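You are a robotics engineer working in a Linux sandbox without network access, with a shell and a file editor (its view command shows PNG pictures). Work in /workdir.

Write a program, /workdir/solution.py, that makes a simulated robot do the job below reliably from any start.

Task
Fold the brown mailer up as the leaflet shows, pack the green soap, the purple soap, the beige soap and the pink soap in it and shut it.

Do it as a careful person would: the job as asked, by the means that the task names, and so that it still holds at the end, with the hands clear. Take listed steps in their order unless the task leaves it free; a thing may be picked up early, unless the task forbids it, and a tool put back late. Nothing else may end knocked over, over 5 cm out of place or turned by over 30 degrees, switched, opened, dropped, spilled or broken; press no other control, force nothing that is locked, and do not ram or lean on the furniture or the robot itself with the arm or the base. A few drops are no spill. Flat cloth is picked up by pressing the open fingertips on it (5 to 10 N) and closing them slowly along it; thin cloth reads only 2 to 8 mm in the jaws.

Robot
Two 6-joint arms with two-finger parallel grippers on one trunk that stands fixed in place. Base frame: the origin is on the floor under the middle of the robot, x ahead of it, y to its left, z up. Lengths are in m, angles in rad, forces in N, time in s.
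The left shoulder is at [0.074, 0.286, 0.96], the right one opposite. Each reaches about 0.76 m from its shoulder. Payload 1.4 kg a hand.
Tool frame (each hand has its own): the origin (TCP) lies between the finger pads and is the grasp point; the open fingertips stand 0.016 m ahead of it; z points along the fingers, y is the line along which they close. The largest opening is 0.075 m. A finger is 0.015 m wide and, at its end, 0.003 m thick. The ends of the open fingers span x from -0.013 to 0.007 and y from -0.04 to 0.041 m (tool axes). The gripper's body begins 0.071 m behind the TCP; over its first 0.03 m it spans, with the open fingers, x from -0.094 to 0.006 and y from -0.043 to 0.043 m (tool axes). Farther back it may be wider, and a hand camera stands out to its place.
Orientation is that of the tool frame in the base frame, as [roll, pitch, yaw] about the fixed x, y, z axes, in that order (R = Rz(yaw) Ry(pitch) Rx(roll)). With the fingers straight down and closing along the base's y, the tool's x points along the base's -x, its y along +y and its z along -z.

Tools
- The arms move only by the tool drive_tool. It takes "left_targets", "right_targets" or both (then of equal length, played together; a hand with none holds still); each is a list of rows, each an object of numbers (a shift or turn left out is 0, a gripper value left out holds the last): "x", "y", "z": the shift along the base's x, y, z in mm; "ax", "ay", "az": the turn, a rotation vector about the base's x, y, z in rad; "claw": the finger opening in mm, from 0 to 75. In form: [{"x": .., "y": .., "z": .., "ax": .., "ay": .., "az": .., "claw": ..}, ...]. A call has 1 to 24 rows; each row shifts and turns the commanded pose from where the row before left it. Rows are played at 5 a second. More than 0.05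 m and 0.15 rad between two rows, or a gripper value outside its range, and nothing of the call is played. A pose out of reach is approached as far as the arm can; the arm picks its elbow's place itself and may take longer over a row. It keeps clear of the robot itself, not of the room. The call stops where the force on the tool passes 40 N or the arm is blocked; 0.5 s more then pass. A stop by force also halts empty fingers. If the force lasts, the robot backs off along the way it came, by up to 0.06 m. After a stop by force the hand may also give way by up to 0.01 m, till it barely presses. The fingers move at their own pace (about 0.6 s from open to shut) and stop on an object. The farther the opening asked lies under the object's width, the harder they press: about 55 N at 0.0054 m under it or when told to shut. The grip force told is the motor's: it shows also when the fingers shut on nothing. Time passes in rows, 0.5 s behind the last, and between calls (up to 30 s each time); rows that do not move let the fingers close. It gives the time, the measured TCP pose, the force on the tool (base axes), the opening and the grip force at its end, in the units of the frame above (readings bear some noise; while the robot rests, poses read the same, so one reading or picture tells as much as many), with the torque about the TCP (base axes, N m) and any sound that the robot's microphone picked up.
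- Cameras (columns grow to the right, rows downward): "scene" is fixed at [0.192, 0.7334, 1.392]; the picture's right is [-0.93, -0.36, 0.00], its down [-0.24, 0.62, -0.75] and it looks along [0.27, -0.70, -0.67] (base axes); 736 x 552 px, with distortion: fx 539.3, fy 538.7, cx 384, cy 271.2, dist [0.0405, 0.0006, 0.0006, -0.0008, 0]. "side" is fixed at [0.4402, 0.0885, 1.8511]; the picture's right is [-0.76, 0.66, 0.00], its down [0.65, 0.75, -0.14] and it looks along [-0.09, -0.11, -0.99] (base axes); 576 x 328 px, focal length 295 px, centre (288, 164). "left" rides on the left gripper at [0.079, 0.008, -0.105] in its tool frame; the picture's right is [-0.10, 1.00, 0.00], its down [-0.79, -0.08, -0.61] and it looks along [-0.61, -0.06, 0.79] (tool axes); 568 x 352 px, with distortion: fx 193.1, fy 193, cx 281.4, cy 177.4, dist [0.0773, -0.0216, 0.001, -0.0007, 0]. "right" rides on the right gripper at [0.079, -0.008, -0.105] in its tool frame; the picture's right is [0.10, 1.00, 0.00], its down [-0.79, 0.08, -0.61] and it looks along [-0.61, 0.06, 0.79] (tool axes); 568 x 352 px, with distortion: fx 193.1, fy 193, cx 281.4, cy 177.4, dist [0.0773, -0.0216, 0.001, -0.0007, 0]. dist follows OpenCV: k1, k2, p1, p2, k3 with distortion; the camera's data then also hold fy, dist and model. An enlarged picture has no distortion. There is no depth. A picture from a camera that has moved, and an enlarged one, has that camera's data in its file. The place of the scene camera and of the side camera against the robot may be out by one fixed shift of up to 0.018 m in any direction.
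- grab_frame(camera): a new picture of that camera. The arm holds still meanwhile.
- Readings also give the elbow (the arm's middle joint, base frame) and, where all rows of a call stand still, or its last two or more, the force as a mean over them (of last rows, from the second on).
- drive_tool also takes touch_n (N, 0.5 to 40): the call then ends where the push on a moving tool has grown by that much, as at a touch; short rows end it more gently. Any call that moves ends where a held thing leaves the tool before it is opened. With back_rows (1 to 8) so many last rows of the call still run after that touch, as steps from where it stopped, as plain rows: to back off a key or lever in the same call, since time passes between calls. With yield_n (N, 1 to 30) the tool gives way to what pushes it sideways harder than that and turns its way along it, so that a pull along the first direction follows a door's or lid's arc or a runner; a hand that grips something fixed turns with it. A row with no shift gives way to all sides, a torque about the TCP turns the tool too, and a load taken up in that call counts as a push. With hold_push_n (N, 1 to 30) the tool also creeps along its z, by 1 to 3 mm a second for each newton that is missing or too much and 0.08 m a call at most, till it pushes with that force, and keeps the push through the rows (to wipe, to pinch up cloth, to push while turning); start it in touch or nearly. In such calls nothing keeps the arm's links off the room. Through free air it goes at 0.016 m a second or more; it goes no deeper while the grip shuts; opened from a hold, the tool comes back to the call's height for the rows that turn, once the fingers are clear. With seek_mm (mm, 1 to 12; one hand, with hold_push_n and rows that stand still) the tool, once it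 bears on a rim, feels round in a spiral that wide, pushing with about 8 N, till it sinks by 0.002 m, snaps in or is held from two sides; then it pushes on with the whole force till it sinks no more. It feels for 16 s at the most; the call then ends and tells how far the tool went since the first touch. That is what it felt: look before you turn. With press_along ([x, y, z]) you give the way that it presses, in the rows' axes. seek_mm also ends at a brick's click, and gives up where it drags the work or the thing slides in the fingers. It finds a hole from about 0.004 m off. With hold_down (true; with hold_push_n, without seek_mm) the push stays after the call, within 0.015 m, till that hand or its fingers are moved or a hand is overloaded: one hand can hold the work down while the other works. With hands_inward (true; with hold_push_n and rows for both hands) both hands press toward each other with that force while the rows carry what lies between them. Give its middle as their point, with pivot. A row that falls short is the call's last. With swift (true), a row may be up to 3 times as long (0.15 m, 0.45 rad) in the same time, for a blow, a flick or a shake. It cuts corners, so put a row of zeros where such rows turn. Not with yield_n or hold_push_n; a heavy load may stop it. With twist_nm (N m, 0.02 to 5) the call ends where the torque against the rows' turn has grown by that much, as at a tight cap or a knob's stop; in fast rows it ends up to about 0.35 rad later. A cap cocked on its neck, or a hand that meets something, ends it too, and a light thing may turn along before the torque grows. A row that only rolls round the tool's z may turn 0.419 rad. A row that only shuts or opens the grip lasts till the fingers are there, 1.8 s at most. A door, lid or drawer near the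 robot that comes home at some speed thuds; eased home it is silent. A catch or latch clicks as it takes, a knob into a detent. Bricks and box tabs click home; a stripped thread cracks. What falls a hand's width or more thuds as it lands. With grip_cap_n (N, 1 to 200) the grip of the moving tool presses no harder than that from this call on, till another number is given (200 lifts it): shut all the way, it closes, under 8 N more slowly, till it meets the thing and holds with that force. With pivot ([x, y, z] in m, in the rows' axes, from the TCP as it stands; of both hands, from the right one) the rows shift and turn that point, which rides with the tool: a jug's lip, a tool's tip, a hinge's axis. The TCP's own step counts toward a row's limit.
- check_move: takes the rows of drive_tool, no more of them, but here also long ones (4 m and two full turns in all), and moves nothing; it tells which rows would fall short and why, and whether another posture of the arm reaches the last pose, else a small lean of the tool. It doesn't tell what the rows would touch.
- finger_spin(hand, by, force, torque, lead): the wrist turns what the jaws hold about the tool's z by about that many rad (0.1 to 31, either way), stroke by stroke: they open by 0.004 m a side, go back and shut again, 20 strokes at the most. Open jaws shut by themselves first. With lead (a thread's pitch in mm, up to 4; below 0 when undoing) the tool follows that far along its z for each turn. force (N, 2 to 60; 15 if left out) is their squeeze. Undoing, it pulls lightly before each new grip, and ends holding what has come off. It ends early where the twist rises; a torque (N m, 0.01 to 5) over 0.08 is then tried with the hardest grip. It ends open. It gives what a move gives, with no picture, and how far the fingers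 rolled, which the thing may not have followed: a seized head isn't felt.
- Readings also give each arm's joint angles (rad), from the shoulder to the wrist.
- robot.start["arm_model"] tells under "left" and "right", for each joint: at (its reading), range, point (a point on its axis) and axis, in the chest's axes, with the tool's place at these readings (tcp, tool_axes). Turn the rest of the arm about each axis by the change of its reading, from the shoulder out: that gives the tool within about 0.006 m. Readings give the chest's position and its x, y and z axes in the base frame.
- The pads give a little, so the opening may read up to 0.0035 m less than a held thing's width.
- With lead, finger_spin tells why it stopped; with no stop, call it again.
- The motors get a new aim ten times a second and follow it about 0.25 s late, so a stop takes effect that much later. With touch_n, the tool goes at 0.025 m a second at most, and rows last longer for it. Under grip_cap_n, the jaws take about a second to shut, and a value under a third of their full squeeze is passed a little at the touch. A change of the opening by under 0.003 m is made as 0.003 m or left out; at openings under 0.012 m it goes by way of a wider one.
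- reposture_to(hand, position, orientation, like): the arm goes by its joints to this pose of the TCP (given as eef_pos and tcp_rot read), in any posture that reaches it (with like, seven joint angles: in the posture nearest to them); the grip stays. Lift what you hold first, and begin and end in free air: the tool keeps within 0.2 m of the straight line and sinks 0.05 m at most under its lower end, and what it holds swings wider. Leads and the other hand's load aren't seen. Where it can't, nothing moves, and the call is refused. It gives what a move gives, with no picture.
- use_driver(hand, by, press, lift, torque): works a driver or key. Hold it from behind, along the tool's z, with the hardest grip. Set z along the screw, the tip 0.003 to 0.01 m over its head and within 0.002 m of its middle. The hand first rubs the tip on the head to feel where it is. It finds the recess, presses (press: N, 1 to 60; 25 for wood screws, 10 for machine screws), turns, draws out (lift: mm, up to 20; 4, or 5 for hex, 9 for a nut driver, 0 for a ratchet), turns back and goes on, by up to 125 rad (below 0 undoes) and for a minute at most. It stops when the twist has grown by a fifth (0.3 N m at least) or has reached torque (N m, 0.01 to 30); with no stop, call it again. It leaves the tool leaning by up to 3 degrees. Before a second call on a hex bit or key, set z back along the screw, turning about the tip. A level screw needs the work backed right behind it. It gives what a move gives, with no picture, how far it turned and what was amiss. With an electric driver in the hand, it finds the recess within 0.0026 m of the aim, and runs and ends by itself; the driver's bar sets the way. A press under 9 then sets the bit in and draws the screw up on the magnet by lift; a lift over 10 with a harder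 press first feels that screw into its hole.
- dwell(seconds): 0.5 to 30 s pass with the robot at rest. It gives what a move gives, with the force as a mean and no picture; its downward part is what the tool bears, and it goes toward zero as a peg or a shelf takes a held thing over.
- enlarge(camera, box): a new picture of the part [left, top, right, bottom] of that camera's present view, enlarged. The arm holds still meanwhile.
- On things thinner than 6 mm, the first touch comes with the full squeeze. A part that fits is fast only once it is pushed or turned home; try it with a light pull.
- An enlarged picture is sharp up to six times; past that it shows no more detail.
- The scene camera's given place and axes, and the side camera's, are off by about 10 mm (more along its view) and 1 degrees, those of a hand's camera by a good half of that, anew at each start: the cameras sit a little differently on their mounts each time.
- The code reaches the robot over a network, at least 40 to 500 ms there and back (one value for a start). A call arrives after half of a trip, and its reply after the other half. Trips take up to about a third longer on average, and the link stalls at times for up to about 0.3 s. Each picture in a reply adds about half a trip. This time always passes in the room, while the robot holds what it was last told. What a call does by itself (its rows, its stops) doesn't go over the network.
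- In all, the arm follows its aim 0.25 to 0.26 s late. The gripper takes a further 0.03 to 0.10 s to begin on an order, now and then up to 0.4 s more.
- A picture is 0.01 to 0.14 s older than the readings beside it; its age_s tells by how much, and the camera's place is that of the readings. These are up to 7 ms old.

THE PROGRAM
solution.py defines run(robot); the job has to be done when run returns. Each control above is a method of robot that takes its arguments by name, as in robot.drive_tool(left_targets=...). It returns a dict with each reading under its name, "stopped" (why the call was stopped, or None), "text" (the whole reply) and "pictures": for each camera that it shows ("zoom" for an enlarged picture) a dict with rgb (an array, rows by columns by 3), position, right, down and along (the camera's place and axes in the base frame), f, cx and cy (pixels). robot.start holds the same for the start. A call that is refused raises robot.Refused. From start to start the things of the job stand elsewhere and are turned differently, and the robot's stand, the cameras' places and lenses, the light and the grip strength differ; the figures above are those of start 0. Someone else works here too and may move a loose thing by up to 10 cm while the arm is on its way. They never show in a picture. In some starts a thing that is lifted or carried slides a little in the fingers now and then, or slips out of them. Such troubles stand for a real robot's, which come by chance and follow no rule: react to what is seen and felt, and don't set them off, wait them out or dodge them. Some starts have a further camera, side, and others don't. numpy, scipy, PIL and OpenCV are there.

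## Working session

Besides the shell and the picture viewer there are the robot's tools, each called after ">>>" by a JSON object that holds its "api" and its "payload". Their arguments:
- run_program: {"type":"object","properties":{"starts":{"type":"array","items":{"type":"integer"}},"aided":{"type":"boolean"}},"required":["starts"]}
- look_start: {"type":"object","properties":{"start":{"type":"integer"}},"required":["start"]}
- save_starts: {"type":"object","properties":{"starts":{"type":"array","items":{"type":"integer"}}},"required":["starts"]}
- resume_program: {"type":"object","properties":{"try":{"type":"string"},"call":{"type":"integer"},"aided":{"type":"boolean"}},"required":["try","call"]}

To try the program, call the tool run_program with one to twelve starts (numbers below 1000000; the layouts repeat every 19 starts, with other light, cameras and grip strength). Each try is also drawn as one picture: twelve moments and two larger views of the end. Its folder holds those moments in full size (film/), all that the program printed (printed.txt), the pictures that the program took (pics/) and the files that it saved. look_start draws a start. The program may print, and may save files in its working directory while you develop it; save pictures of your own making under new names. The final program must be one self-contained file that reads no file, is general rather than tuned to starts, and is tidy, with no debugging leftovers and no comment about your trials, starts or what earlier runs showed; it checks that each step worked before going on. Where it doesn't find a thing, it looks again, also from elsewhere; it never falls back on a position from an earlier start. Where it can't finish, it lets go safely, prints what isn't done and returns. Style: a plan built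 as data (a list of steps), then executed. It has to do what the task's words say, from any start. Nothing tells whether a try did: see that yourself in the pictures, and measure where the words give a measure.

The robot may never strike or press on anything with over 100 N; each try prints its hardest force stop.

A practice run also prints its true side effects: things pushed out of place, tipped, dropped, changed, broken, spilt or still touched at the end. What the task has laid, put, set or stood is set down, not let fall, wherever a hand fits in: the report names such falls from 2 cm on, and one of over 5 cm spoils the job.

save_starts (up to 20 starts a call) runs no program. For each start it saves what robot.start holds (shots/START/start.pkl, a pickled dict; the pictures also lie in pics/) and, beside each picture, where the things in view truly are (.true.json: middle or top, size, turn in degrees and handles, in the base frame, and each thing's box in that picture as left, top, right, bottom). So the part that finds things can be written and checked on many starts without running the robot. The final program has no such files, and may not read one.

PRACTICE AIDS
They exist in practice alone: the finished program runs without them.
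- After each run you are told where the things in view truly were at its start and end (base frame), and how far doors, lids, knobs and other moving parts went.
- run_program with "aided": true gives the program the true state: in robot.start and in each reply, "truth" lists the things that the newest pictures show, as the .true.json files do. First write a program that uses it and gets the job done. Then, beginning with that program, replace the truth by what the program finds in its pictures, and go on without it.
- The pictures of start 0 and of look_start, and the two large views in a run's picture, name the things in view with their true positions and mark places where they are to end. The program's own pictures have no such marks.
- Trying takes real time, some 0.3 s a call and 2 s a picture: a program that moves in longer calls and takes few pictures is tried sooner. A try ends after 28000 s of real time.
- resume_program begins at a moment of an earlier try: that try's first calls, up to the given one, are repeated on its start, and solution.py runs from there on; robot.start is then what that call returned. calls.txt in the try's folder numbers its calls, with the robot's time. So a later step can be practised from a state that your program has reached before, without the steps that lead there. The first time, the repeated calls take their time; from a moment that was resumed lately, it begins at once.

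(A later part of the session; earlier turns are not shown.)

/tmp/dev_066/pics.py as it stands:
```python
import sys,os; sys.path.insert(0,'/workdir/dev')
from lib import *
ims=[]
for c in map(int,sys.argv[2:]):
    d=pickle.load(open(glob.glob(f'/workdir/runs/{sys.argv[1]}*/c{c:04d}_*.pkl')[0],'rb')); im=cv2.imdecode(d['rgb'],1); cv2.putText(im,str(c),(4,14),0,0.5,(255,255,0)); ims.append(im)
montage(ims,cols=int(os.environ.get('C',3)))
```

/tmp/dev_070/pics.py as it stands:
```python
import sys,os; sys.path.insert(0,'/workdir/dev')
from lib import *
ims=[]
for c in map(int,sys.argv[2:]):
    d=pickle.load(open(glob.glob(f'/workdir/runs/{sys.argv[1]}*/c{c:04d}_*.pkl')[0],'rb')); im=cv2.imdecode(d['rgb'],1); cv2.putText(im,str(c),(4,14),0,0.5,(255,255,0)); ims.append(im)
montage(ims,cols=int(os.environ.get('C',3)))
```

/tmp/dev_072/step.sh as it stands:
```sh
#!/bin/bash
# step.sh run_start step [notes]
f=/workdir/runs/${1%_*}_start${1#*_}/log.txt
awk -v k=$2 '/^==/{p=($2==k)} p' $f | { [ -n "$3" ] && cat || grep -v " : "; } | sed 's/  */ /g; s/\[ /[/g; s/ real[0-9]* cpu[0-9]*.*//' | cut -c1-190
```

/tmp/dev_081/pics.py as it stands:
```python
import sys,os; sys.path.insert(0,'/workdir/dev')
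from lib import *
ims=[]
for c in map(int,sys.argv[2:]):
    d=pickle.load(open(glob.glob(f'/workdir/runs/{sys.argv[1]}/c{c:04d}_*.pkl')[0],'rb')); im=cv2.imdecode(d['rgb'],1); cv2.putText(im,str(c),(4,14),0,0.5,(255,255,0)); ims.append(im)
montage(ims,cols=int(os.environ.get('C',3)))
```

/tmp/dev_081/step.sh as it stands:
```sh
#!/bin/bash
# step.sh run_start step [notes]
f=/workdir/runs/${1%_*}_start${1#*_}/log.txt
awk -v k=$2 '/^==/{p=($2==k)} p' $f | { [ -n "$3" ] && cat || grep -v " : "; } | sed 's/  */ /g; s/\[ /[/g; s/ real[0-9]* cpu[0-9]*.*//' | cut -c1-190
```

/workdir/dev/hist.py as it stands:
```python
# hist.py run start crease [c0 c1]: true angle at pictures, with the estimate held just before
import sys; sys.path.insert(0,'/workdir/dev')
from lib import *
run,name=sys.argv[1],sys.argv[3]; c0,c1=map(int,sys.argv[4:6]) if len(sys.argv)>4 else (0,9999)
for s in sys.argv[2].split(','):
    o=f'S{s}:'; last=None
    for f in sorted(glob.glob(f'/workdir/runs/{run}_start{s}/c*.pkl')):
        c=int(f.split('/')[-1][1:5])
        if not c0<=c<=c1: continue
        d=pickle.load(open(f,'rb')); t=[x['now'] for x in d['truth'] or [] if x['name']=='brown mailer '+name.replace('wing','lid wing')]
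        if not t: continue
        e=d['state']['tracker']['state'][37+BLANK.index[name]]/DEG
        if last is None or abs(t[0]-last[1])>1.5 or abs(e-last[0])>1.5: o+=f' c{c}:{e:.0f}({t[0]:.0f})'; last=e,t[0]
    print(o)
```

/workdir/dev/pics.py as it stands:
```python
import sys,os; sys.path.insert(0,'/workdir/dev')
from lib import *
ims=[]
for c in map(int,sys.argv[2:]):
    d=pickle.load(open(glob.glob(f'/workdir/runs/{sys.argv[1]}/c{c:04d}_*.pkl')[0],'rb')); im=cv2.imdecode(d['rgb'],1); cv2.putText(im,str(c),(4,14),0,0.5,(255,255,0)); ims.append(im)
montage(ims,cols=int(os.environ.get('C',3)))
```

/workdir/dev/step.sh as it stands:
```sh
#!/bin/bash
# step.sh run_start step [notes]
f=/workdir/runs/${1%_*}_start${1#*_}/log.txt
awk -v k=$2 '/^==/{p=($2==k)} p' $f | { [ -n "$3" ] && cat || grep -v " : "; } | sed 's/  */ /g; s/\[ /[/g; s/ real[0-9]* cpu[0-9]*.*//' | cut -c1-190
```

```bash
cd /workdir && cat dev/place.py dev/pack.py dev/table.py
```

```text
# ---------------------------------------------------------------- where the work is done

OVERVIEWS = [((0.31, 0.2, 1.0), 5), ((0.36, 0.14, 1.03), 20), ((0.3, 0.33, 1.01), 8), ((0.4, 0.25, 1.0), 12)]
STRIDE = np.array([0.02, 0.02, 10 * DEG])
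STRIDES = np.argwhere(np.ones((21, 35, 25))) - (10, 17, 12)
CAUTIONS = (1, 0.5)
SLIDING_ROOM, FETCHING, TABLE_FRICTION = 18 * MM, 2.5, 0.35


class Worker(Folder):
    """Finds the things, and takes the mailer to where the hands can do each job."""

    def overview(self, place, tilt):
        for arm in self.arms.values():
            goal = frame(rot(-EY * tilt * DEG) @ axes(-EZ, -EX), np.multiply(place, [1, SIDE_OF[arm.hand], 1]))
            self.move(arm, goal, pace=0.03, claws=WATCH_OPENING)
        return [self.sight(arm) for arm in self.arms.values()]

    def calibrate(self):
        """Find where each hand's camera sits, from how it sees the fingers."""
        self.restart()
        for arm in self.arms.values():
            for x, y, z in ((0.4, 0.24, 0.93), (0.34, 0.3, 0.9), (0.35, 0.15, 0.92)):
                self.move(arm, frame(axes(-EZ, -EX), (x, y * SIDE_OF[arm.hand], z)), pace=0.03)
                shots = []
                for opening in (0.075, 0.05, 0.025):
                    self.set_claw(arm, opening)
                    shots.append((self.shoot(arm), arm.opening))
                arm.mount, share = find_mount(MOUNTS[arm.hand], shots)
                if share > 0.6:
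                    break
            else:
                raise Trouble(f"the {arm.hand} camera doesn't show its fingers")

    def explore(self):
        """Find the blank, the table's edge in front of it, the leaflet and the tray."""
        self.calibrate()
        for place, tilt in OVERVIEWS:
            near = self.overview(place, tilt)
            (_, *self.tracker.place[:]), k = max((find_blank(sight), k) for k, sight in enumerate(near))
            if self.tracker.update([near[k]]):
                self.tracker.update([self.sight(self.watch_mailer(near[1 - k].arm, VIEWPOINTS[0]))])
                far = self.overview((0.47, 0.2, 0.98), 28)
                self.tray, self.edge = find_tray(near + far), self.mailer_cloud()[:, 0].min()
                if self.tray.any():
                    self.fixed = np.vstack([find_leaflet(far, self.edge), rim_of(self.tray) + 8 * MM * EZ])
                    return
        raise Trouble("the blank or the tray is nowhere to be seen")

    def room_at(self, places):
        """How far the mailer would be from other things, the trunk and the table's edge at these places."""
        motions = frame(rot(places[:, 2:] * EZ), places * [1, 1, 0] + (TABLE + MM) * EZ).astype(np.float32)
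        rim = apply(inv(self.tracker.box()), self.mailer_cloud()[:len(BLANK.points):4])
        gaps = cKDTree(self.things).query(MAP[:, :, None] + np.outer(np.arange(9) * 0.02, EZ), distance_upper_bound=0.1)[0]
        covered = self.tray | (cKDTree(self.fixed[self.fixed[:, 2] > TABLE + 0.01, :2]).query(MAP[..., :2])[0] < 6 * MM)
        gaps[..., 0] = np.minimum(gaps[..., 0], MAP_CELL * (ndimage.distance_transform_edt(~covered) - ndimage.distance_transform_edt(covered)))
        room = apply(motions, BLANK.outline[0])[..., 0].min(1) - self.edge + SLIDING_ROOM
        for points in apply(motions, rim).swapaxes(0, 1):
            cells = np.clip(np.round((points - MAP[0, 0]) / (MAP_CELL, MAP_CELL, 0.02)), 0, np.array(gaps.shape) - 1).astype(int)
            room = np.minimum.reduce([room, gaps[tuple(cells.T)], trunk_gap(points)])
        return room

    def handles(self):
        """The grips by which the mailer can be carried."""
        if self.angle("front wall") > 60:
            return FRONT_GRIPS
        return [grip for side in SIDES for grip in EAR_GRIPS[side] if self.angle(f"{side} back ear") > 60]

    def sites(self, station):
        """Ways along which the mailer can be slid, to ever less handy places; the empty way leaves it where it is."""
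        cells = STRIDES if self.handles() else STRIDES[STRIDES[:, 2] == 0]
        room, strides = self.room_at(self.tracker.place + cells * STRIDE), norm(cells)
        cells = cells[room >= np.minimum(room[strides == 0] + MM * (strides - 2), SLIDING_ROOM)]
        places, here, tree = self.tracker.place + cells * STRIDE, norm(cells).argmin(), cKDTree(cells)
        far, came = dijkstra(tree.sparse_distance_matrix(tree, 1.8, output_type="coo_matrix"), indices=here, return_predecessors=True)
        cost = 0.2 * far + FETCHING * (far > 0) + (0 if station is None else norm((places - station) / STRIDE))
        for _ in range(40):
            way = [cost.argmin()]
            if cost[way[0]] == np.inf:
                return
            cost[(norm(cells - cells[way[0]]) < 1.9) & ((far > 0) | (way[0] == here))] = np.inf
            while way[0] != here:
                way.insert(0, came[way[0]])
            yield places[way[1:]]

    def site_for(self, jobs, station):
        """The way to the handiest place at which one of the jobs can be done, and how it is done there."""
        here = self.tracker.place.copy()
        for self.caution, places in itertools.product(CAUTIONS, self.sites(station)):
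            self.tracker.place[:] = [here, *places][-1]
            way = next(filter(None, map(self.plan, filter(None, (make() for make in jobs)))), None)
            self.tracker.place[:] = here
            if way:
                return places, way
        raise OutOfReach("the hands can't get at it")

    def carrying(self, hold, places):
        """A hold on the mailer that goes on to take it through these places."""
        motions = [on_table(*place) @ inv(self.tracker.box()) for place in places]

        def course(turns):
            poses, merit = hold.course(turns)
            return [*poses, *(motion @ poses[-1] for motion in motions)], merit
        return hold._replace(course=course, scenes=hold.scenes + [NOTHING] * len(places), openings=hold.openings + hold.openings[-1:] * len(places))

    def carry(self, places):
        """Slide the mailer along the places, as far as one hand can take it."""
        def perform(work):
            hold.perform(work)
            arm, motions = work.arm, np.array([on_table(*place) for place in places[:count]]) @ inv(self.tracker.box())
            poses = np.array([arm.aim, *(motions @ arm.aim)])
            drags = TABLE_FRICTION * work.stroke.press * unit(np.diff(apply(poses, TIP), axis=0))
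            self.move(arm, poses, arm.force + np.vstack([drags[:1], drags]), settle=3, within=4 * MM)
            self.probe(arm, f'carried miss{arm.miss() / MM}')
            self.tracker.place[:] = places[count - 1] + arm.miss() * [1, 1, 0]
            self.expect(self.tracker.folds, [], 6 * MM)
        for hold in filter(None, (self.handles() and self.grip(self.handles(), 3), self.press(BASE_PRESSES[:3], 9))):
            for count in range(len(places), 0, -1):
                if way := self.plan(Job([self.carrying(stroke, places[:count]) for stroke in hold.strokes], perform, hold.bends)):
                    return self.do(way)
        raise OutOfReach("no hand can move the mailer")

    def work(self, station, *jobs):
        """Do the first of the jobs that can be done, near the station; the mailer is slid there first."""
        for carried in range(7):
            places, way = self.site_for(jobs, station if carried < 4 else None)
            if not len(places):
                return self.do(way)
            self.carry(places)
            self.survey()
        raise Trouble("the mailer doesn't come to where it is wanted")

    def fold(self, station, *jobs):
        """Do one of the jobs and see what came of it; a mailer that has tipped onto its lid is righted instead."""
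        self.work(station, *((self.righting, lambda: self.back_wall("back wall")) if self.tracker.folds[BASE] else jobs))
        self.survey()


# ---------------------------------------------------------------- packing

class Slot(NamedTuple):
    """A soap's place in the mailer, where the fingertips lie on it (mm), and the leans that keep the hand off the lid."""

    place: tuple
    tips: tuple
    leans: tuple


class Load(NamedTuple):
    """A soap in a hand; its poses are turned so that the fingers close along their x."""

    name: str
    turn: float
    held: np.ndarray
    origin: np.ndarray
    goal: np.ndarray    # where it is to lie, if not in the mailer


SLOTS = dict(zip(SOAP_TINTS, [Slot((x, 26, 11), (0, -11, 0), (39, 42)) for x in (-32, 32)]
                 + [Slot((x, -22, 11), (0, -1, -2), (18, 21, 15)) for x in (-32, 32)]))
SOAP_GRIP, SOAP_ROOM, SOAP_SQUEEZE, SOAP_LET_GO = 20, 14 * MM, 8 * MM, 6 * MM
SOAP_VIEWPOINTS = np.array([(0.3, 0, -0.9), (0.4, 0.6, -0.7), (0.4, -0.6, -0.7), (0.75, 0, -0.65)])


def span(turn):
    return np.abs(rot(EZ * turn) @ SOAP)[0]


class Packer(Worker):
    """The ways in which the hands find the soaps and put them in the mailer."""

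    def note_soaps(self, sight, name):
        """Take this soap's place from the picture, and those of the others on the tray that aren't known yet."""
        self.soaps[name] = pose = find_soap(sight, name, self.soaps[name])
        if pose is not None and np.all(np.abs(apply(inv(self.tracker.box()), pose[:3, 3])[:2]) < (0.055, 0.04)):
            self.packed.add(name)
        for other in (other for other, known in self.soaps.items() if known is None and other != name):
            pose = find_soap(sight, other, None)
            if pose is not None and norm(MAP[self.tray] - pose[:3, 3]).min() < 0.03:
                self.soaps[other] = pose

    def seek(self, name):
        """Look for the soap where it was last, then on the tray, in the mailer and between the two."""
        box, tray, last = self.tracker.box(), MAP[self.tray].mean(0), self.soaps[name]
        for way in SOAP_VIEWPOINTS:
            for target in ([] if last is None else [last[:3, 3]]) + [tray, box[:3, 3], (tray + box[:3, 3]) / 2]:
                inside = norm(target - box[:3, 3]) < 0.07
                sight = self.sight(self.watch(list(self.arms.values()), target, way + inside * (0.6 * box[:3, 1] - EZ), 0.24))
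                self.tracker.update([sight])
                self.note_soaps(sight, name)
                if self.soaps[name] is not None:
                    return
        raise Trouble(f"the {name} is nowhere to be seen")

    def putting(self, name, goal, held):
        """Tool poses that take the soap, so held, from above its goal down onto it."""
        if goal is None:
            x, y, z = SLOTS[name].place
            way = self.tracker.box() @ frame(p=np.array([(x, -25, 80), (x, y - 6, z + 22), (x, y - 5, z + 4), (x, y, z)]) * MM)
        else:
            way = shifted(goal, np.outer([60, 22, 4, 0], EZ) * MM)
        return [pose @ inv(held) for pose in way]

    def moving(self, name, turn, tips, leans, goal=None, origin=None):
        """The stroke that takes the soap, with the fingertips at this place on it, and sets it down."""
        def course(turns):
            local = frame(turns, np.array(tips) * MM - turns @ TIP)
            taken = (self.soaps[name] if origin is None else origin) @ frame(rot(EZ * turn)) @ local
            return [shifted(taken, 0.055 * EZ), taken, *self.putting(name, goal, inv(local))], -turns[..., 2, 2]
        turns = np.array([rot(EX * lean * DEG) @ axes(-EZ, -EY) for lean in leans])
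        scenes = [self.mailer_cloud()] * 3 + [NOTHING] * 3
        return Stroke(course, turns, scenes, [span(turn) + SOAP_ROOM] * 2 + [span(turn)] * 4, (name, turn, goal), takes=self.soaps[name][:3, 3])

    def packing(self, name):
        """Pick the soap up, in a grip that also suits its place in the mailer."""
        return Job([self.moving(name, turn, *SLOTS[name][1:]) for turn in (0, np.pi)], self.take)

    def shifting(self, name):
        """Pick the soap up, to lay it where it is or on a free part of the tray, turned so that it can be packed from there."""
        others = [pose[:3, 3] for each, pose in self.soaps.items() if pose is not None and each != name] + [NOTHING[0]]
        free = without(MAP[ndimage.binary_erosion(self.tray, iterations=8)] * [1, 1, 0] + ON_TRAY * EZ, others, 0.07)
        arm, goals = self.arms["right" if MAP[self.tray][:, 1].mean() < 0.1 else "left"], []
        for place in [*free[np.argsort(norm(free - SHOULDER[arm.hand] - 0.39 * EX))[:1]], self.soaps[name][:3, 3]]:
            outward = np.arctan2(*(place - SHOULDER[arm.hand])[1::-1]) - np.pi / 2
            for aside in range(-60, 61, 15):
                goal = frame(rot(EZ * (outward + aside * DEG)), place)
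                if again := self.best(arm, [self.moving(name, 0, *SLOTS[name][1:], goal, goal)]):
                    goals.append((again.score, goal))
        goals = [goal for _, goal in sorted(goals, key=lambda each: -each[0])]
        return Job([self.moving(name, turn * DEG, (0, 0, -2), range(0, 49, 6), goal @ frame(rot(EZ * (turn + end) * DEG)))
                    for goal in goals[:4] for turn in (0, 90, 180, 270) for end in (0, 180)], self.take)

    def take(self, work):
        arm, (name, turn, goal) = work.arm, work.stroke.about
        self.travel(arm, work.poses()[0], span(turn) + SOAP_ROOM)
        for _ in range(3):
            self.soaps[name], _ = fit_soap(self.sight(arm), name, self.soaps[name], NEARBY)
            if self.soaps[name] is None:
                raise Trouble(f"the {name} isn't where it was")
            off = norm(work.poses()[0][:3, 3] - arm.aim[:3, 3])
            self.move(arm, work.poses()[0], settle=1, within=2 * MM)
            if off < 8 * MM:
                break
        taken, origin, arm.lead = work.poses()[1], self.soaps[name] @ frame(rot(EZ * turn)), np.zeros(3)
        self.move(arm, shifted(taken, 0.022 * EZ), pace=0.01, settle=1, within=2 * MM)
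        self.move(arm, taken, pace=0.008, settle=1)
        self.probe(arm, f'at soap miss{arm.miss() / MM}')
        for _ in range(2):
            self.set_claw(arm, span(turn) - SOAP_SQUEEZE, grip_cap_n=SOAP_GRIP)
        self.soaps[name] = None
        if abs(arm.opening + MM - span(turn)) > 4 * MM:
            self.set_claw(arm, span(turn) + SOAP_ROOM)
            raise Trouble(f"the fingers missed the {name}")
        arm.load = Load(name, turn, inv(taken) @ origin, origin, goal)
        self.leave(arm, shifted(taken, 0.07 * EZ))

    def put(self, arm):
        """Carry the held soap to its goal and set it down; if it comes to lie on something, draw it off that."""
        name, turn, held, _, goal = arm.load
        self.travel(arm, self.putting(name, goal, held)[0], arm.claw)
        if goal is None:
            self.look(arm)
        poses = np.array(self.putting(name, goal, held))
        self.move(arm, poses[0], settle=1, within=2 * MM)
        self.move(arm, poses[1], pace=0.01, settle=2, within=2 * MM)
        if arm.opening < span(turn) - 5 * MM:
            arm.load = None
            self.move(arm, poses[0])
            raise Trouble(f"the {name} has slipped out")
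        self.move(arm, poses[2], pace=0.005)
        if arm.miss()[2] > 9 * MM:
            self.move(arm, shifted(poses[1:3], -7 * MM * self.tracker.box()[:3, 1]), pace=0.005)
        self.move(arm, poses[3], -3 * EZ, pace=0.005)
        self.probe(arm, f'put miss{arm.miss() / MM}')
        if arm.miss()[2] > 13 * MM:
            self.move(arm, poses[1::-1])
            raise Trouble(f"something is in the way of the {name}")
        self.set_claw(arm, span(turn) + SOAP_LET_GO)
        arm.load, self.soaps[name] = None, poses[-1] @ held @ frame(rot(-EZ * turn))
        self.move(arm, poses[1::-1])
        self.tracker.doubt(3 * MM)

    def pack(self, station, name):
        """Take the soap a step on its way into the mailer, and see where it lies then."""
        if not any(arm.load for arm in self.arms.values()):
            if self.soaps[name] is None:
                return self.seek(name)
            try:
                self.work(station, lambda: self.packing(name))
            except OutOfReach:
                self.work(None, lambda: self.shifting(name))
        self.put(next(arm for arm in self.arms.values() if arm.load))
        self.seek(name)

    def recover(self):
        if self.tray is not None:
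            self.survey()

    def retire(self):
        """Set down what is still held, and take the hands away."""
        for arm in self.arms.values():
            with contextlib.suppress(Trouble, self.robot.Refused):
                self.let_go()
                if arm.load:
                    arm.load = arm.load._replace(goal=arm.load.origin)
                    self.put(arm)
                self.park(arm)


# ---------------------------------------------------------------- finding the things on the table

MAP_CELL = 5 * MM
MAP = np.stack(np.meshgrid(np.arange(0.05, 0.95, MAP_CELL), np.arange(-0.6, 0.75, MAP_CELL), [TABLE], indexing="ij"), -1)[:, :, 0]
LEAFLET_REACH, LEAFLET_LEAN = 0.21, 0.45
SOAP = np.array([52, 40, 20]) * MM
SOAP_BAND, ON_TRAY = 28 * MM, TABLE + 14 * MM
WHITE, TRAY_TINT = np.array([-0.37, 0]), np.array([-0.07, 0.12])
SOAP_TINTS = {"green soap": (0.18, 0.38), "purple soap": (-0.25, -0.29), "beige soap": (0.25, 0), "pink soap": (0.37, -0.27)}
PALENESS = (0.45, 0.2)
ANYWHERE, NEARBY = np.array([[16, 16, 0, 0, 0, 900], [8, 8, 3, 0, 0, 100]]) * 1e-3


def box_skin(size, pitch):
    """Points on a box's faces, and the faces' normals there."""
    ticks = [(np.arange(count) + 0.5) / count - 0.5 for count in np.round(size / pitch).astype(int)]
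    faces = [(np.stack(np.meshgrid(*ticks[:i], [side / 2], *ticks[i + 1:]), -1).reshape(-1, 3) * size, side * np.eye(3)[i])
             for i in range(3) for side in (1, -1)]
    return np.vstack([points for points, _ in faces]), np.vstack([normal + 0 * points for points, normal in faces])


SOAP_SKIN, SOAP_NORMALS = box_skin(SOAP, 4 * MM)


def from_above(sight, image):
    """A picture as it would lie on the table, and which cells of that map are in view."""
    uv = sight.view.project(MAP.reshape(-1, 3), sight.camera()).reshape(*MAP.shape[:2], 2)
    return sample(image, uv), sample(sight.hidden, uv) < 0.1


def largest(mask):
    """The cells of the convex hull round the mask's largest patch."""
    count, patches, stats, _ = cv2.connectedComponentsWithStats(cv2.morphologyEx(mask.astype(np.uint8), cv2.MORPH_OPEN, np.ones((2, 2))))
    hull = np.zeros(mask.shape, np.uint8)
    if count > 1:
        cells = np.argwhere(patches == 1 + stats[1:, cv2.CC_STAT_AREA].argmax())
        cv2.fillConvexPoly(hull, cv2.convexHull(np.int32(cells[:, ::-1])), 1)
    return hull > 0


def rim_of(area):
    return thinned(MAP[area & ~ndimage.binary_erosion(area)], 8 * MM)


def best_cover(gain, inside, yaws):
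    """The most gain on the map that a shape, told by the points inside it, can cover, and its x, y and yaw there."""
    around = np.stack(np.meshgrid(*[np.arange(-56, 57) * MAP_CELL] * 2, [0], indexing="ij"), -1)[:, :, 0]
    found = []
    for yaw in yaws:
        covered = cv2.filter2D(np.float32(gain), -1, np.float32(inside(around @ rot(EZ * yaw))), borderType=cv2.BORDER_CONSTANT)
        found.append((covered.max(), *MAP.reshape(-1, 3)[covered.argmax(), :2], yaw))
    return max(found)


def find_blank(sight):
    card, seen = from_above(sight, sight.card)
    return best_cover((2 * card - 1) * seen, lambda points: BLANK.panel_at(points) >= 0, np.arange(-270, 90, 4) * DEG)


def find_leaflet(sights, edge):
    """Points on the leaning leaflet, from the straight line at which the table turns white."""
    gain = 0
    for light, seen in (from_above(sight, np.log(sight.view.rgb + 8)) for sight in sights):
        rise = (np.roll(light, -1, 0) - np.roll(light, 1, 0)).min(-1)
        gain += np.clip(rise, 0, 0.2) * ndimage.binary_erosion(seen) * (np.abs(MAP[..., 0] - edge - 0.42) < 0.13)
    _, *foot = best_cover(gain, lambda points: (np.abs(points[..., :2]) < (5 * MM, LEAFLET_REACH)).all(-1), np.arange(-36, 37, 2) * DEG)
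    along = np.arange(-LEAFLET_REACH - 0.05, LEAFLET_REACH + 0.05, 0.01)
    return apply(on_table(*foot), [(LEAFLET_LEAN * up, y, up) for up in np.arange(0, 0.3, 0.012) for y in along])


def find_tray(sights):
    views = [from_above(sight, coloured(sight, TRAY_TINT)) for sight in sights]
    return largest(np.any([(green > 0.6) & seen for green, seen in views], 0))


def coloured(sight, tint, least=0.37):
    """How far each pixel has at least this share of the tint, which is reckoned from white."""
    way = unit(tint)
    along, aside = np.moveaxis((sight.tints - sight.card_tint - WHITE) @ [[way[0], -way[1]], [way[1], way[0]]], -1, 0)
    return np.float32(np.clip(0.5 + np.minimum((along / norm(tint) - least) / 0.2, (0.05 + 0.35 * along - np.abs(aside)) / 0.04), 0, 1))


def fit_soap(sight, name, pose, spread):
    """The pose near this one in which the soap's coloured ends and white band suit the picture, and how well they do."""
    part = np.digitize(SOAP_SKIN[:, 0], [-SOAP_BAND / 2, SOAP_BAND / 2]) - 1
    for least in PALENESS:
        gain = (2 * coloured(sight, SOAP_TINTS[name], least) - 1) * (1 - sight.hidden)
        random, best = np.random.default_rng(0), np.zeros(6)
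        for scale in (1, 0.6, 0.4, 0.25, 0.15, 0.1, 0.05):
            tried = best + random.normal(size=(int(100 + 400 * scale), 6)) * spread * scale
            tried[0] = best
            T = np.float32(inv(sight.camera()) @ pose @ frame(rot(tried[:, 3:]), tried[:, :3]))
            points = apply(T, SOAP_SKIN)
            area = np.maximum(-(apply(frame(T[:, :3, :3]), SOAP_NORMALS) * points).sum(-1), 0) / np.maximum(points[..., 2], 0.02) ** 3
            suits = area * sample(gain, sight.view.pixels(points)) * np.where(part, 1, -0.7)
            i = np.argmax(suits.sum(1) / area.sum(1).mean() - 0.01 * ((tried / np.maximum(spread, 1e-9)) ** 2).sum(1))
            best = tried[i]
        one, band, other = np.bincount(part + 1, suits[i]) / np.maximum(np.bincount(part + 1, area[i]), 1e-9)
        if min(one, other) > 0.3 and band > -0.1:
            return nudge(pose, best), one + band + other + least
    return None, 0


def find_soap(sight, name, known):
    """The soap's pose by this picture, or None: where it was known to be, else at one of the patches of its colour."""
    if known is not None and (pose := fit_soap(sight, name, known, NEARBY)[0]) is not None:
        return pose
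    patches = coloured(sight, SOAP_TINTS[name], 0.3) * (1 - sight.hidden) > 0.7
    _, _, stats, middles = cv2.connectedComponentsWithStats(np.uint8(patches))
    places = sight.view.on_level(middles, ON_TRAY, sight.camera())
    areas = stats[:, cv2.CC_STAT_AREA] * (norm(places - sight.camera()[:3, 3]) / sight.view.focal[0]) ** 2
    seeds = np.nonzero((areas > 1e-4) & (areas < 6e-3) & (norm(places - sight.camera()[:3, 3]) < 0.5))[0]
    found = [fit_soap(sight, name, frame(p=places[i]), ANYWHERE) for i in seeds[np.argsort(np.abs(np.log(areas[seeds] / 1e-3)))][:6]]
    return max(found, key=lambda fit: fit[1], default=(None, 0))[0]
```

```bash
cd /workdir && sed -i "s/^import sys; sys.path.insert(0,'\/workdir\/dev')/import sys,os; sys.path.insert(0,'\/workdir\/dev'); os.environ.setdefault('MODS','kin cam blank')/" dev/hist.py && python3 dev/hist.py 082 19,20,21,22,23,24,27,28,29,31 "front wall" | cut -c1-330; cat dev/arm.py
```

```text
S19: c5:0(0) c38:0(15) c47:16(15) c78:55(54) c101:88(141) c117:85(85) c265:84(83) c312:82(82) c484:83(84) c650:85(85) c657:85(87) c665:90(87) c672:90(89)
S20: c19:0(0) c37:0(2) c42:23(2) c46:2(2) c56:3(48) c61:25(21) c65:21(21) c91:88(144) c102:88(86) c115:87(87) c269:86(86) c401:87(88) c427:87(86) c492:85(85)
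S21: c5:0(0) c38:0(15) c47:14(15) c57:14(61) c65:28(28) c86:88(143) c101:86(86) c419:86(88) c445:87(86) c714:90(87) c788:90(90)
S22: c5:0(0) c42:0(38) c48:19(14) c53:13(14) c63:13(55) c69:27(25) c82:25(25) c100:88(149) c109:88(90) c115:91(90) c222:88(89) c285:89(88) c363:90(90) c394:90(85) c403:86(85) c430:87(88) c480:88(89) c535:91(90) c543:91(91)
S23: c5:0(0) c87:-1(3) c94:3(3) c186:3(4) c209:5(5)
S24: c5:0(0) c57:1(42) c65:18(18) c92:88(74) c104:42(42) c126:88(144) c142:87(86) c317:87(84) c332:85(84) c435:85(85) c462:84(83) c578:86(86) c658:90(87) c666:90(89) c732:90(91)
S27: c5:0(0) c38:0(3) c43:23(3) c47:3(3) c57:3(15) c62:25(15) c66:15(15) c93:88(143) c104:88(86) c108:87(86) c343:84(83) c448:85(86) c475:86(86) c493:86(88) c515:86(85) c712:86(87) c722:90(87) c730:90(89) c797:90(91) c802:90(89)
S28: c5:0(0) c38:0(17) c44:23(17) c49:17(17) c77:88(50) c82:50(50) c104:88(151) c115:88(94) c121:95(94) c334:89(89) c452:90(86) c468:85(85) c514:86(87) c548:88(88)
S29: c5:0(0) c38:0(2) c49:2(2) c59:2(48) c69:21(20) c97:88(138) c109:88(81) c114:82(81) c274:81(79) c292:81(77) c308:78(77) c353:78(73) c356:73(72) c590:71(70) c660:75(74) c714:75(81) c732:82(81)
S31: c5:0(0) c37:0(4) c46:5(4) c56:5(48) c64:22(21) c76:22(19) c95:24(24) c102:24(19) c117:88(43) c127:44(43) c147:88(143) c158:88(85) c162:86(85) c640:90(87) c647:90(89)


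# ---------------------------------------------------------------- soft joints

STIFFNESS = np.array([80, 80, 80, 10, 10, 10.0])
FRICTION_LAG = np.array([7, 19, 18, 21, 15, 14]) * 1e-3
FLEX = np.array([0.2, 0.6, 0.6, 4.6, 2.7, 0.8]) * 1e-3
PLAY = np.array([3.1, 1.6, 1.1, 0.8, 1.5, 0.7]) * 1e-3
STAND, ZEROS, LEFTOVER, ERRORS = slice(0, 5), slice(5, 11), slice(11, 17), 17
ERROR_MEAN = np.r_[0, 0, 0, 0, -20, 0, 3, 5, -5, -4, -4, np.zeros(6)] * 1e-3
ERROR_SPREAD = np.r_[8, 4, 4, 5, 8, 8, 12, 10, 50, 20, 40, 0.8, 0.8, 0.8, 5, 5, 5] * 1e-3
TOOL_SHIFT = frame(p=(-0.5 * MM, 0, -1.4 * MM))
MOST_LEAD = 20 * MM
ROW = ("x", "y", "z", "ax", "ay", "az", "claw")
MOUNTS = {"left": frame(rot([-0.495, -0.548, 1.601]), (0.079, 0.008, -0.1045)),
          "right": frame(rot([-0.533, -0.485, 1.415]), (0.079, -0.008, -0.1045))}


class Arm:
    """One arm: what it reads, what it was told, and where its hand truly is by the errors found so far."""

    def __init__(self, hand, reply):
        self.hand, self.errors, self.mount, self.card_tint = hand, ERROR_MEAN.copy(), MOUNTS[hand], None
        self.read(reply)
        self.told_mount = inv(self.reading) @ View(reply["pictures"][hand]).pose
        self.order, self.way, self.force = self.q, np.zeros(6), np.zeros(3)
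        self.lag = {1: FRICTION_LAG.copy(), -1: FRICTION_LAG.copy()}
        self.claw, self.aim = self.opening, self.pose()
        self.lead = None        # while it is at work on something: how far it has to aim beyond where it is to be
        self.anchor = None      # while it holds the mailer: where its fingertips were at first
        self.bent = None        # while it keeps creases bent: those creases, and the angles at which they would rest
        self.load = None

    @property
    def holds(self):
        return self.anchor is not None

    def read(self, reply):
        self.opening = reply[self.hand + "_gripper_width"]
        self.reads(frame(Rot.from_euler("xyz", reply[self.hand + "_tcp_rot"]).as_matrix(), reply[self.hand + "_eef_pos"]))

    def reads(self, pose):
        self.reading, self.q = pose, joints(self.hand, pose)

    def stand(self, errors):
        return shifted(about(SHOULDER[self.hand], [*errors[3:5], 0], 1), errors[:3])

    def placed(self, q, errors=None):
        """True hand poses for joint readings, without the give under load."""
        errors = self.errors if errors is None else errors
        return self.stand(errors) @ chain(self.hand, q + errors[ZEROS])[0] @ nudge(TOOL_SHIFT, errors[LEFTOVER])

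    def solve(self, poses):
        nominal = inv(self.stand(self.errors)) @ poses @ inv(nudge(TOOL_SHIFT, self.errors[LEFTOVER]))
        return joints(self.hand, nominal) - self.errors[ZEROS]

    def give(self, q, order):
        load = weight(self.hand, q) - (order - q) * STIFFNESS
        return FLEX * load + PLAY * np.tanh(load / (STIFFNESS * 0.003))

    def pose(self):
        return self.placed(self.q + self.give(self.q, self.order))

    def lags(self, way):
        return np.where(way > 0, self.lag[1], self.lag[-1]) * way

    def spring(self, q, force):
        return torques(self.hand, q, force) / STIFFNESS

    def strained(self, q, press):
        """The order that makes the hand bear down so hard at these joint angles."""
        return q + self.spring(q, -press * EZ)

    def orders(self, poses, forces):
        """Joint orders that lead through the poses with these pushes, ahead of the joints' friction."""
        held, out = self.q, []
        for goal, force in zip(self.solve(np.array(poses)), forces):
            spring = self.spring(goal, force)
            goal = goal - self.give(goal, goal + spring + self.lags(self.way))
            self.way = np.where(np.abs(goal - held) > 0.002, np.sign(goal - held), self.way)
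            held = np.where((goal - held) * self.way > 0, goal, held)
            out.append(goal + spring + self.lags(self.way))
        self.aim, self.force = poses[-1], forces[-1]
        return out

    def correction(self):
        """An order that takes the hand the rest of the way to its aim."""
        goal = self.solve(self.aim) - self.give(self.q, self.order)
        short, spring = goal - self.q, self.spring(self.q, self.force)
        spent = self.order - self.q - spring
        moving = np.abs(short) > 0.0012 * np.array([1, 1, 1, 1.5, 2, 4])
        self.way = np.where(moving, np.sign(short), self.way)
        lag = np.where(spent * self.way > 0.7 * FRICTION_LAG, spent, self.lags(self.way))
        return np.where(moving, goal + lag, self.q + 0.7 * spent) + spring

    def learn_lags(self, before):
        """Take the friction of the joints that have just moved through free air from how far they trail."""
        trail = np.clip((self.order - self.q) * self.way, 0.3 * FRICTION_LAG, 2.5 * FRICTION_LAG)
        for way, lag in self.lag.items():
            lag += np.where((self.way == way) & ((self.q - before) * way > 0.03), 0.5 * (trail - lag), 0)

    def miss(self):
        return apply(self.pose(), TIP) - apply(self.aim, TIP)

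    def gave(self):
        """How far a holding hand has been pushed aside."""
        return (apply(self.reading, TIP) - self.anchor) * [1, 1, 0] if self.holds else np.zeros(3)

    def effort(self):
        """The push at the fingertips that the motors' effort stands for, friction included."""
        lever = self.spring(self.q, np.eye(3)).T
        return np.linalg.lstsq(lever / FRICTION_LAG[:, None], (self.order - self.q) / FRICTION_LAG, rcond=None)[0]


def rows_for(arm, orders, claws):
    """The rows that take the arm through these orders, and the order toward which each one leads."""
    poses = chain(arm.hand, np.array([arm.order, *orders]))[0]
    steps = np.hstack([np.diff(poses[:, :3, 3], axis=0) / MM, rotvec(poses[1:, :3, :3] @ inv(poses[:-1])[:, :3, :3])])
    parts = 1 + np.maximum(norm(steps[:, :3]) / 49, norm(steps[:, 3:]) / 0.148).astype(int)
    toward = np.repeat(np.arange(len(orders)), parts)
    table = np.column_stack([steps / parts[:, None], np.divide(claws, MM)])
    return [dict(zip(ROW, row)) for row in table[toward].tolist()], toward


class Driver:
    """Moves the arms through the robot's tools."""

    def __init__(self, robot):
        self.robot, self.heard = robot, []
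        self.arms = {hand: Arm(hand, robot.start) for hand in HANDS}

    def other(self, arm):
        return self.arms[OTHER[arm.hand]]

    def shoot(self, arm):
        view = View(self.call("grab_frame", camera=arm.hand)["pictures"][arm.hand])
        arm.reads(view.pose @ inv(arm.told_mount))
        return view

    def call(self, tool, **arguments):
        reply = getattr(self.robot, tool)(**arguments)
        self.heard += str(reply.get("heard", "")).replace(",", " ").split()
        for arm in self.arms.values():
            if arm.hand + "_eef_pos" in reply:
                arm.read(reply)
        return reply

    def restart(self, stopped=None):
        """Make the arms' orders known again, where they stand; the hand that holds the mailer takes up its push again."""
        for arm in self.arms.values():
            here, order = arm.reading, arm.order
            self.call("reposture_to", hand=arm.hand, position=here[:3, 3].tolist(),
                      orientation=Rot.from_matrix(here[:3, :3]).as_euler("xyz").tolist())
            arm.order = joints(arm.hand, here)
            if arm.holds and arm is not stopped:
                self.call("drive_tool", **{arm.hand + "_targets": rows_for(arm, [order], [arm.claw])[0]})
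                arm.order = order

    def play(self, arm, orders, claws, patience=2, **options):
        """Play a list of joint orders, each with its opening. Work on the card goes on after a harmless stop."""
        claws = np.clip(np.broadcast_to(claws, len(orders)), 0, 0.075)
        rows, toward = rows_for(arm, orders, claws)
        arm.order, arm.claw = orders[-1], claws[-1]
        for i in range(0, len(rows), 24):
            reply = self.call("drive_tool", **{arm.hand + "_targets": rows[i:i + 24]}, **options)
            stop = reply["stopped"]
            if stop or "out of reach" in reply["text"]:
                self.restart(arm)
                if not patience or stop and (arm.lead is None or arm.load or "force" in stop):
                    arm.aim, arm.force = arm.pose(), np.zeros(3)
                    raise Trouble(stop or "the arm fell short")
                left = toward[i + int(row[1]) - 1:] if (row := re.search(r"row (\d+)", stop or "")) else toward[i + 24:]
                if len(left):
                    self.play(arm, orders[left[0]:], claws[left[0]:], patience - 1, **options)
                return

    def move(self, arm, poses, force=(0, 0, 0), pace=0.012, settle=0, within=MM, claws=None, **options):
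        """Lead the hand through the poses, pace m a row, with its push and opening at the end or at each pose."""
        poses = [arm.aim] + list(np.reshape(poses, (-1, 4, 4)))
        forces = np.vstack([arm.force, np.broadcast_to(force, (len(poses) - 1, 3))])
        claws = np.r_[arm.claw, np.broadcast_to(arm.claw if claws is None else claws, len(poses) - 1)]
        rows = [max(norm(b[:3, 3] - a[:3, 3]) / pace, norm(rotvec(b[:3, :3] @ a[:3, :3].T)) / min(8 * pace, 0.13), 1e-3)
                for a, b in zip(poses, poses[1:])]
        clock = np.r_[0, np.cumsum(np.max([rows, norm(np.diff(forces, axis=0)) / 8, np.abs(np.diff(claws)) / pace], 0))]
        at = np.interp(np.r_[np.linspace(0, clock[-1], int(clock[-1]) + 2)[1:], clock[-1]], clock, np.arange(len(poses)))
        legs = np.minimum(at.astype(int), len(poses) - 2)
        forces = forces[legs] + (at - legs)[:, None] * (forces[legs + 1] - forces[legs])
        orders = arm.orders([blend(poses[i], poses[i + 1], t - i) for i, t in zip(legs, at)], forces)
        self.play(arm, orders, np.interp(at, np.arange(len(poses)), claws), **options)
        self.settle(arm, settle, within)

    def settle(self, arm, times, within=MM):
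        for _ in range(times):
            if norm(arm.miss()) > within and norm(arm.effort() - arm.force) < 14:
                self.play(arm, [arm.correction()] * 2, arm.claw)

    def strive(self, arm, poses, force, dip=0, **options):
        """Move against a load. What the hand then misses by is made up for in the next move: sideways, and down by up to dip."""
        poses = shifted(np.reshape(poses, (-1, 4, 4)), self.other(arm).gave())
        self.move(arm, shifted(poses, arm.lead), force, pace=0.008, **options)
        miss = apply(arm.pose(), TIP) - apply(poses[-1], TIP)
        self.note(arm, f'miss{self.tracker.box()[:3, :3].T @ miss / MM} lead{self.tracker.box()[:3, :3].T @ arm.lead / MM}')
        arm.lead = np.clip(arm.lead - 0.6 * miss, (-MOST_LEAD, -MOST_LEAD, -dip), (MOST_LEAD, MOST_LEAD, 0))
        return miss

    def set_claw(self, arm, opening, **options):
        self.play(arm, [arm.order] * 3, opening, **options)
```

```bash
cd /workdir && for s in 22 28 29 19; do echo "--- $s"; dev/step.sh 082_$s 2; done; echo; dev/step.sh 082_27 16
```

```text
--- 22
--- 28
--- 29
--- 19

== 16 s24 c891 t1828
 c891 take at[413 70 -46] r s3.0 z[-2 3 -9] x[6 -7 -4] 
packing the beige soap: the beige soap isn't where it was
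 c897 survey 0.97 d0.1
== 16 s25 c897 t1845
 c899 look r 0.50 d0.3
 c901 look r 0.88 d0.2
```

```bash
cd /workdir && cat dev/soaps.py; python3 dev/soaps.py 082_start27 760 905; python3 dev/pics.py 082_start27 893 894 895 899 901; ls runs/082_start27 | grep -E "c08[89]|c090"
```

```text
import sys; sys.path.insert(0,'/workdir/dev')
from lib import *
np.set_printoptions(precision=0)
for f in sorted(glob.glob(f'/workdir/runs/{sys.argv[1]}/c*.pkl')):
    c=int(f.split('/')[-1][1:5])
    if not int(sys.argv[2])<=c<=int(sys.argv[3]): continue
    T={t['name']:t for t in pickle.load(open(f,'rb'))['truth'] or []}
    m=T.get('brown mailer')
    if not m: continue
    B=inv(frame(rot(EZ*m['yaw']*DEG),m['centre'])); o=''
    for n,t in T.items():
        if n.endswith('soap'):
            p=apply(B,np.array(t['centre']))/MM
            if np.abs(p[:2]).max()<110: o+=f" {n[:2]}{p} y{(t['yaw']-m['yaw']+90)%180-90:.0f} t{t.get('tilt')}"
    print(c,o.replace('.',''))
763 
764 
767 
775 
778 
780 
782 
784 
786 
788 
790 
797 
800 
802 
811 
812 
814 
817 
825 
832 
833 
835 
840 
845  gr[-32 -26  76] y-2 t1
851  gr[-32  26  12] y-1 t0
855  gr[-32  26  11] y-1 t0
857  gr[-32  26  11] y-1 t0
859  gr[-32  26  11] y-1 t0
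863  gr[-32  26  11] y-1 t0
867  gr[-32  26  11] y-1 t0
874  gr[-32  26  11] y-1 t0
879  gr[-32  26  11] y-1 t0 pu[ 34 -36  70] y0 t2
887  gr[-31  26  11] y-1 t0 pu[31 22 12] y1 t1
891  gr[-33  26  11] y-1 t0 pu[30 22 11] y2 t0
893  gr[-33  26  11] y-1 t0 pu[30 22 11] y2 t0
896  gr[-33  26  11] y-1 t0 pu[30 22 11] y2 t0
897  gr[-33  26  11] y-1 t0 pu[30 22 11] y2 t0
899  gr[-33  26  11] y-1 t0 pu[30 22 11] y2 t0
901  gr[-33  26  11] y-1 t0 pu[30 22 11] y2 t0
903  gr[-33  26  11] y-1 t0 pu[30 22 11] y2 t0
c0887_right.pkl
c0891_right.pkl
c0893_right.pkl
c0896_left.pkl
c0897_right.pkl
c0899_right.pkl
c0901_right.pkl
c0903_right.pkl
c0907_right.pklTraceback (most recent call last):
  File "/workdir/dev/pics.py", line 5, in <module>
    d=pickle.load(open(glob.glob(f'/workdir/runs/{sys.argv[1]}/c{c:04d}_*.pkl')[0],'rb')); im=cv2.imdecode(d['rgb'],1); cv2.putText(im,str(c),(4,14),0,0.5,(255,255,0)); ims.append(im)
                       ~~~~~~~~~~~~~~~~~~~~~~~~~~~~~~~~~~~~~~~~~~~~~~~~~~~~~~~~^^^
IndexError: list index out of range
```

```bash
cd /workdir && for s in 22 28 29 19; do echo "--- $s"; dev/step.sh 082_$s 1 1 | tail -32 | cut -c1-120; done
```

```text
--- 22
== 1 s1 c30 t33
 c30 pinch at[478 260 -113] l s1.1 z[-2 0 -10] x[-10 0 2] 
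 c32 look l 0.89 d3.7
 c42 . up tip[28.5 -71. 20.2] w51.5 g8 F[0 2 -16] fw=0(38)
 c49 survey 0.94 d22.5 fw=13(14) M(467,262,0,-111,0)
== 1 s2 c49 t71
 c49 pinch at[474 262 -112] l s0.7 z[-5 0 -9] x[9 0 -5] 
 c53 look l 0.94 d2.6
 c63 . up tip[-55.9 -65.8 21.5] w52.2 g8 F[0 2 -17] fw=13(55)
 c70 survey 0.97 d0.5 fw=25(25)
== 1 s3 c70 t115
 c70 bend at[476 262 -111] r s2.1 z[-7 3 -7] x[6 8 -3] | hold l s2.2 z[0 0 -10] x[0 -10 0]
 c74 look l 0.85 d4.2
 c82 look r 0.84 d5.3
 c89 . set miss[-0.6 -0.5 -0.9] tip[56.8 -109.5 3.9] w0.0 g36 F[-2 1 -1]
 c90 : miss[0.1 -3.2 -3.9] lead[0. 0. 0.]
 c91 : miss[-0.7 -3. -0.2] lead[-0.1 1.9 0. ]
 c92 : miss[-2. 8.1 6.6] lead[0.3 3.7 0. ]
 c93 : miss[-1.6 1.1 1.7] lead[1.5 -1.1 -4. ]
 c94 : miss[4.2 0.9 -7.5] lead[2.5 -1.8 -5. ]
 c95 : miss[5.4 1.5 -7.2] lead[0. -2.3 -0.5]
 c96 : miss[6.5 14.3 -3.7] lead[-3.2 -3.2 0. ]
 c97 : miss[6. 8.1 -2.4] lead[-7.1 -11.8 0. ]
 c98 : miss[5.7 0.2 -1.8] lead[-10.7 -16.7 0. ]
 c99 : miss[5.8 1.6 -4.1] lead[-14.2 -16.8 0. ]
 c100 . bent holder[0.7 0.2 -0. ] tip[61.6 -28.7 20.6] w0.0 g36 F[-7 5 -11] fw=88(149) rfe=0(-28) lfe=0(-28)
 c102 : miss[6.2 13.4 -8. ] lead[-14.9 -16.7 0. ]
 c110 survey 0.87 d4.3 fw=91(90) rfe=4(-22) lfe=0(-22)
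--- 28
== 1 s2 c45 t73
 c45 bend at[471 255 -59] r s3.7 z[-3 7 -7] x[9 4 0] | hold l s3.1 z[1 -2 -10] x[5 -8 3]
 c49 look l 0.94 d1.4
 c57 look r 0.81 d0.9
 c64 . set miss[-0.6 -1.9 -1.9] tip[27. -102.7 1.1] w0.0 g44 F[-2 9 -6]
 c65 : miss[2.8 -6.5 -10.5] lead[0. 0. 0.]
 c66 : miss[-1.2 2.1 1.4] lead[-1.7 3.9 0. ]
 c67 : miss[-1.3 -1.5 -2.4] lead[-1. 2.7 -0.8]
 c68 : miss[-0.8 -3.8 -4.3] lead[-0.2 3.6 0. ]
 c69 : miss[0.4 2.4 0.8] lead[0.3 5.8 0. ]
 c70 : miss[4.3 20.2 23.8] lead[0.1 4.4 -0.5]
 c78 survey 0.98 d0.6 fw=50(50)
== 1 s3 c78 t127
 c78 bend at[471 255 -59] r s4.0 z[-6 6 -5] x[7 7 0] | hold l s3.1 z[0 0 -10] x[0 -10 0]
 c82 look l 0.94 d2.0
 c89 look r 0.89 d2.5
 c94 . set miss[0.6 0.5 0.6] tip[26.7 -83.3 19.5] w0.0 g39 F[-3 6 -3]
 c95 : miss[-1.8 0.6 -0.6] lead[0. 0. 0.]
 c96 : miss[0.6 -0.3 -0.3] lead[1.1 -0.3 0. ]
 c97 : miss[0.3 6.9 11.3] lead[0.7 -0.2 0. ]
 c98 : miss[5.2 6.4 8.4] lead[0.5 -4.4 -6.8]
 c99 : miss[4.4 0.2 -1.6] lead[-2.6 -8.2 -11.8]
 c100 : miss[3.8 -0.4 -2.7] lead[-5.2 -8.3 -10.9]
 c101 : miss[3. -1.8 -3.6] lead[-7.5 -8.1 -9.2]
 c102 : miss[3.3 -5.4 -4.4] lead[-9.3 -7. -7.1]
 c103 : miss[3.8 -3.1 -6.7] lead[-11.3 -3.8 -4.5]
 c104 . bent holder[1.9 1.1 0. ] tip[31.8 -27.5 17.1] w0.0 g40 F[-6 14 -13] fw=88(151) rfe=0(-39) lfe=-0(-38) M(475,256,
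 c106 : miss[4.9 6.1 -7.3] lead[-13.6 -1.9 -0.4]
 c107 : miss[3.7 4.6 -6. ] lead[-16.6 -5.6 0. ]
 c108 : miss[-6.6 -4.6 -10.2] lead[-18.8 -8.4 0. ]
 c109 : miss[-9. -7. -12.7] lead[-14.9 -5.6 0. ]
 c116 survey 0.89 d3.1 fw=95(94)
--- 29
== 1 s1 c26 t32
 c26 pinch at[425 242 -56] l s2.7 z[2 0 -10] x[-10 0 -2] 
 c28 look l 0.91 d3.4
 c38 . up tip[-26.4 -64.6 16.9] w51.2 g0 F[1 2 -16]
 c45 survey 0.98 d5.1
== 1 s2 c45 t66
 c45 pinch at[423 242 -56] l s2.4 z[2 0 -10] x[-10 0 -2] 
 c49 look l 0.93 d0.7
 c59 . up tip[55.3 -70. 17.8] w54.0 g5 F[0 3 -15] fw=2(48)
 c67 survey 0.98 d1.5 fw=21
== 1 s3 c67 t112
 c67 bend at[423 241 -56] r s3.3 z[-5 5 -7] x[8 5 -3] | hold l s3.1 z[1 -2 -10] x[5 -8 3]
 c69 look l 0.93 d0.6
 c77 look r 0.89 d2.5
 c85 . set miss[-3.2 0.1 -1.7] tip[22. -103.9 5.4] w0.0 g40 F[-1 5 -4]
 c86 : miss[-0.9 -8.9 -8.8] lead[0. 0. 0.]
 c87 : miss[1.8 1.7 -0.1] lead[0.5 5.4 0. ]
 c88 : miss[1.9 4.6 2.7] lead[-0.6 4.4 0. ]
 c89 : miss[1.7 2.6 0.2] lead[-1.7 1.6 -1.6]
 c90 : miss[0.6 1.7 -0.4] lead[-2.8 0.1 -1.7]
 c91 : miss[0.9 2.1 -0.8] lead[-3.1 -1. -1.4]
 c92 : miss[2.6 5.8 3.5] lead[-3.7 -2.2 -1. ]
 c93 : miss[1.2 3.5 1.8] lead[-5.2 -5.7 -3.1]
 c94 : miss[-0.1 1.7 -0. ] lead[-6. -7.8 -4.2]
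 c95 : miss[-0.5 -2.6 -2.1] lead[-5.9 -8.8 -4.2]
 c96 : miss[-0.2 -2.6 -1.7] lead[-5.6 -7.3 -2.9]
 c97 . bent holder[0.5 1.7 -0. ] tip[22. -28.5 23.3] w0.0 g40 F[3 -3 0] fw=88(138) rfe=-0(-4) lfe=-0(-4) M(431,246,0,-53
 c99 : miss[0.2 2.2 -4.3] lead[-5.5 -5.7 -1.9]
 c100 : miss[4.1 -0.8 -6.4] lead[-5.6 -7.1 0. ]
 c101 : miss[-2.2 -2.9 -7.6] lead[-8.1 -6.6 0. ]
 c102 : miss[-5.9 -7.8 -10.5] lead[-6.7 -4.8 0. ]
 c110 survey 0.98 d11.0 fw=82(81) rfe=-0(-1)
--- 19
 c38 . up tip[53. -68.7 18.2] w51.5 g0 F[1 3 -16] fw=0(15)
 c45 survey 0.97 d5.0 fw=16
== 1 s2 c45 t73
 c45 bend at[347 204 -63] r s1.1 z[-4 4 -8] x[8 -3 -5] | hold l s3.1 z[0 -3 -10] x[0 -10 3]
 c47 look l 0.93 d1.0
 c54 look r 0.74 d1.7
 c62 . set miss[0.1 1. 0.7] tip[55.5 -111.8 3.2] w0.0 g42 F[-1 2 -6]
 c63 : miss[-1.5 -2.3 -4.1] lead[0. 0. 0.]
 c64 : miss[-1.4 -7.5 -4.9] lead[0.9 1.4 0. ]
 c65 : miss[-1.6 -15.3 -7.7] lead[1.8 5.9 0. ]
 c66 : miss[2.3 -10.4 -2.1] lead[2.7 15.1 0. ]
 c67 : miss[-0.3 27.7 12.4] lead[1.3 21.3 0. ]
 c76 survey 0.97 d17.6 fw=55 M(349,207,0,-61,0)
== 1 s3 c76 t127
 c76 bend at[358 209 -60] r s3.2 z[-5 2 -8] x[8 1 -5] | hold l s2.2 z[4 -4 -9] x[6 -6 5]
 c78 look l 0.95 d0.9
 c85 look r 0.65 d0.2
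 c92 . set miss[-3.5 -0.4 -2. ] tip[24.2 -97. 17.9] w0.0 g42 F[1 -1 1]
 c93 : miss[-1.9 6.4 7.6] lead[0. 0. 0.]
 c94 : miss[-1.4 4.2 6.1] lead[1.2 -3.8 -4.6]
 c95 : miss[-1.6 6.3 5.1] lead[2. -6.4 -8.3]
 c96 : miss[0.1 5.3 4.4] lead[3. -10.2 -11.3]
 c97 : miss[-0.1 1.3 -0.7] lead[2.9 -13.4 -14. ]
 c98 : miss[-0.9 -0.5 -3.8] lead[3. -14.2 -13.6]
 c99 : miss[-0.5 -7. -2.4] lead[3.5 -13.8 -11.3]
 c100 : miss[-0.4 -6.1 -3.1] lead[3.9 -9.7 -9.9]
 c101 . bent holder[0. -0. -0.] tip[25. -35.6 21.2] w0.0 g42 F[1 4 -7] fw=88(141) rfe=0(-11) lfe=0(-11)
 c103 : miss[-0.2 2. -5.7] lead[4.1 -6. -8. ]
 c104 : miss[4.4 2.2 -7.4] lead[4.2 -7.2 -4.5]
 c105 : miss[3.4 -0.5 -4.7] lead[1.6 -8.6 -0.1]
 c106 : miss[1.9 -10.1 -11.1] lead[-0.4 -8.3 0. ]
 c114 survey 0.98 d0.2 fw=85 rfe=0(-1)
```

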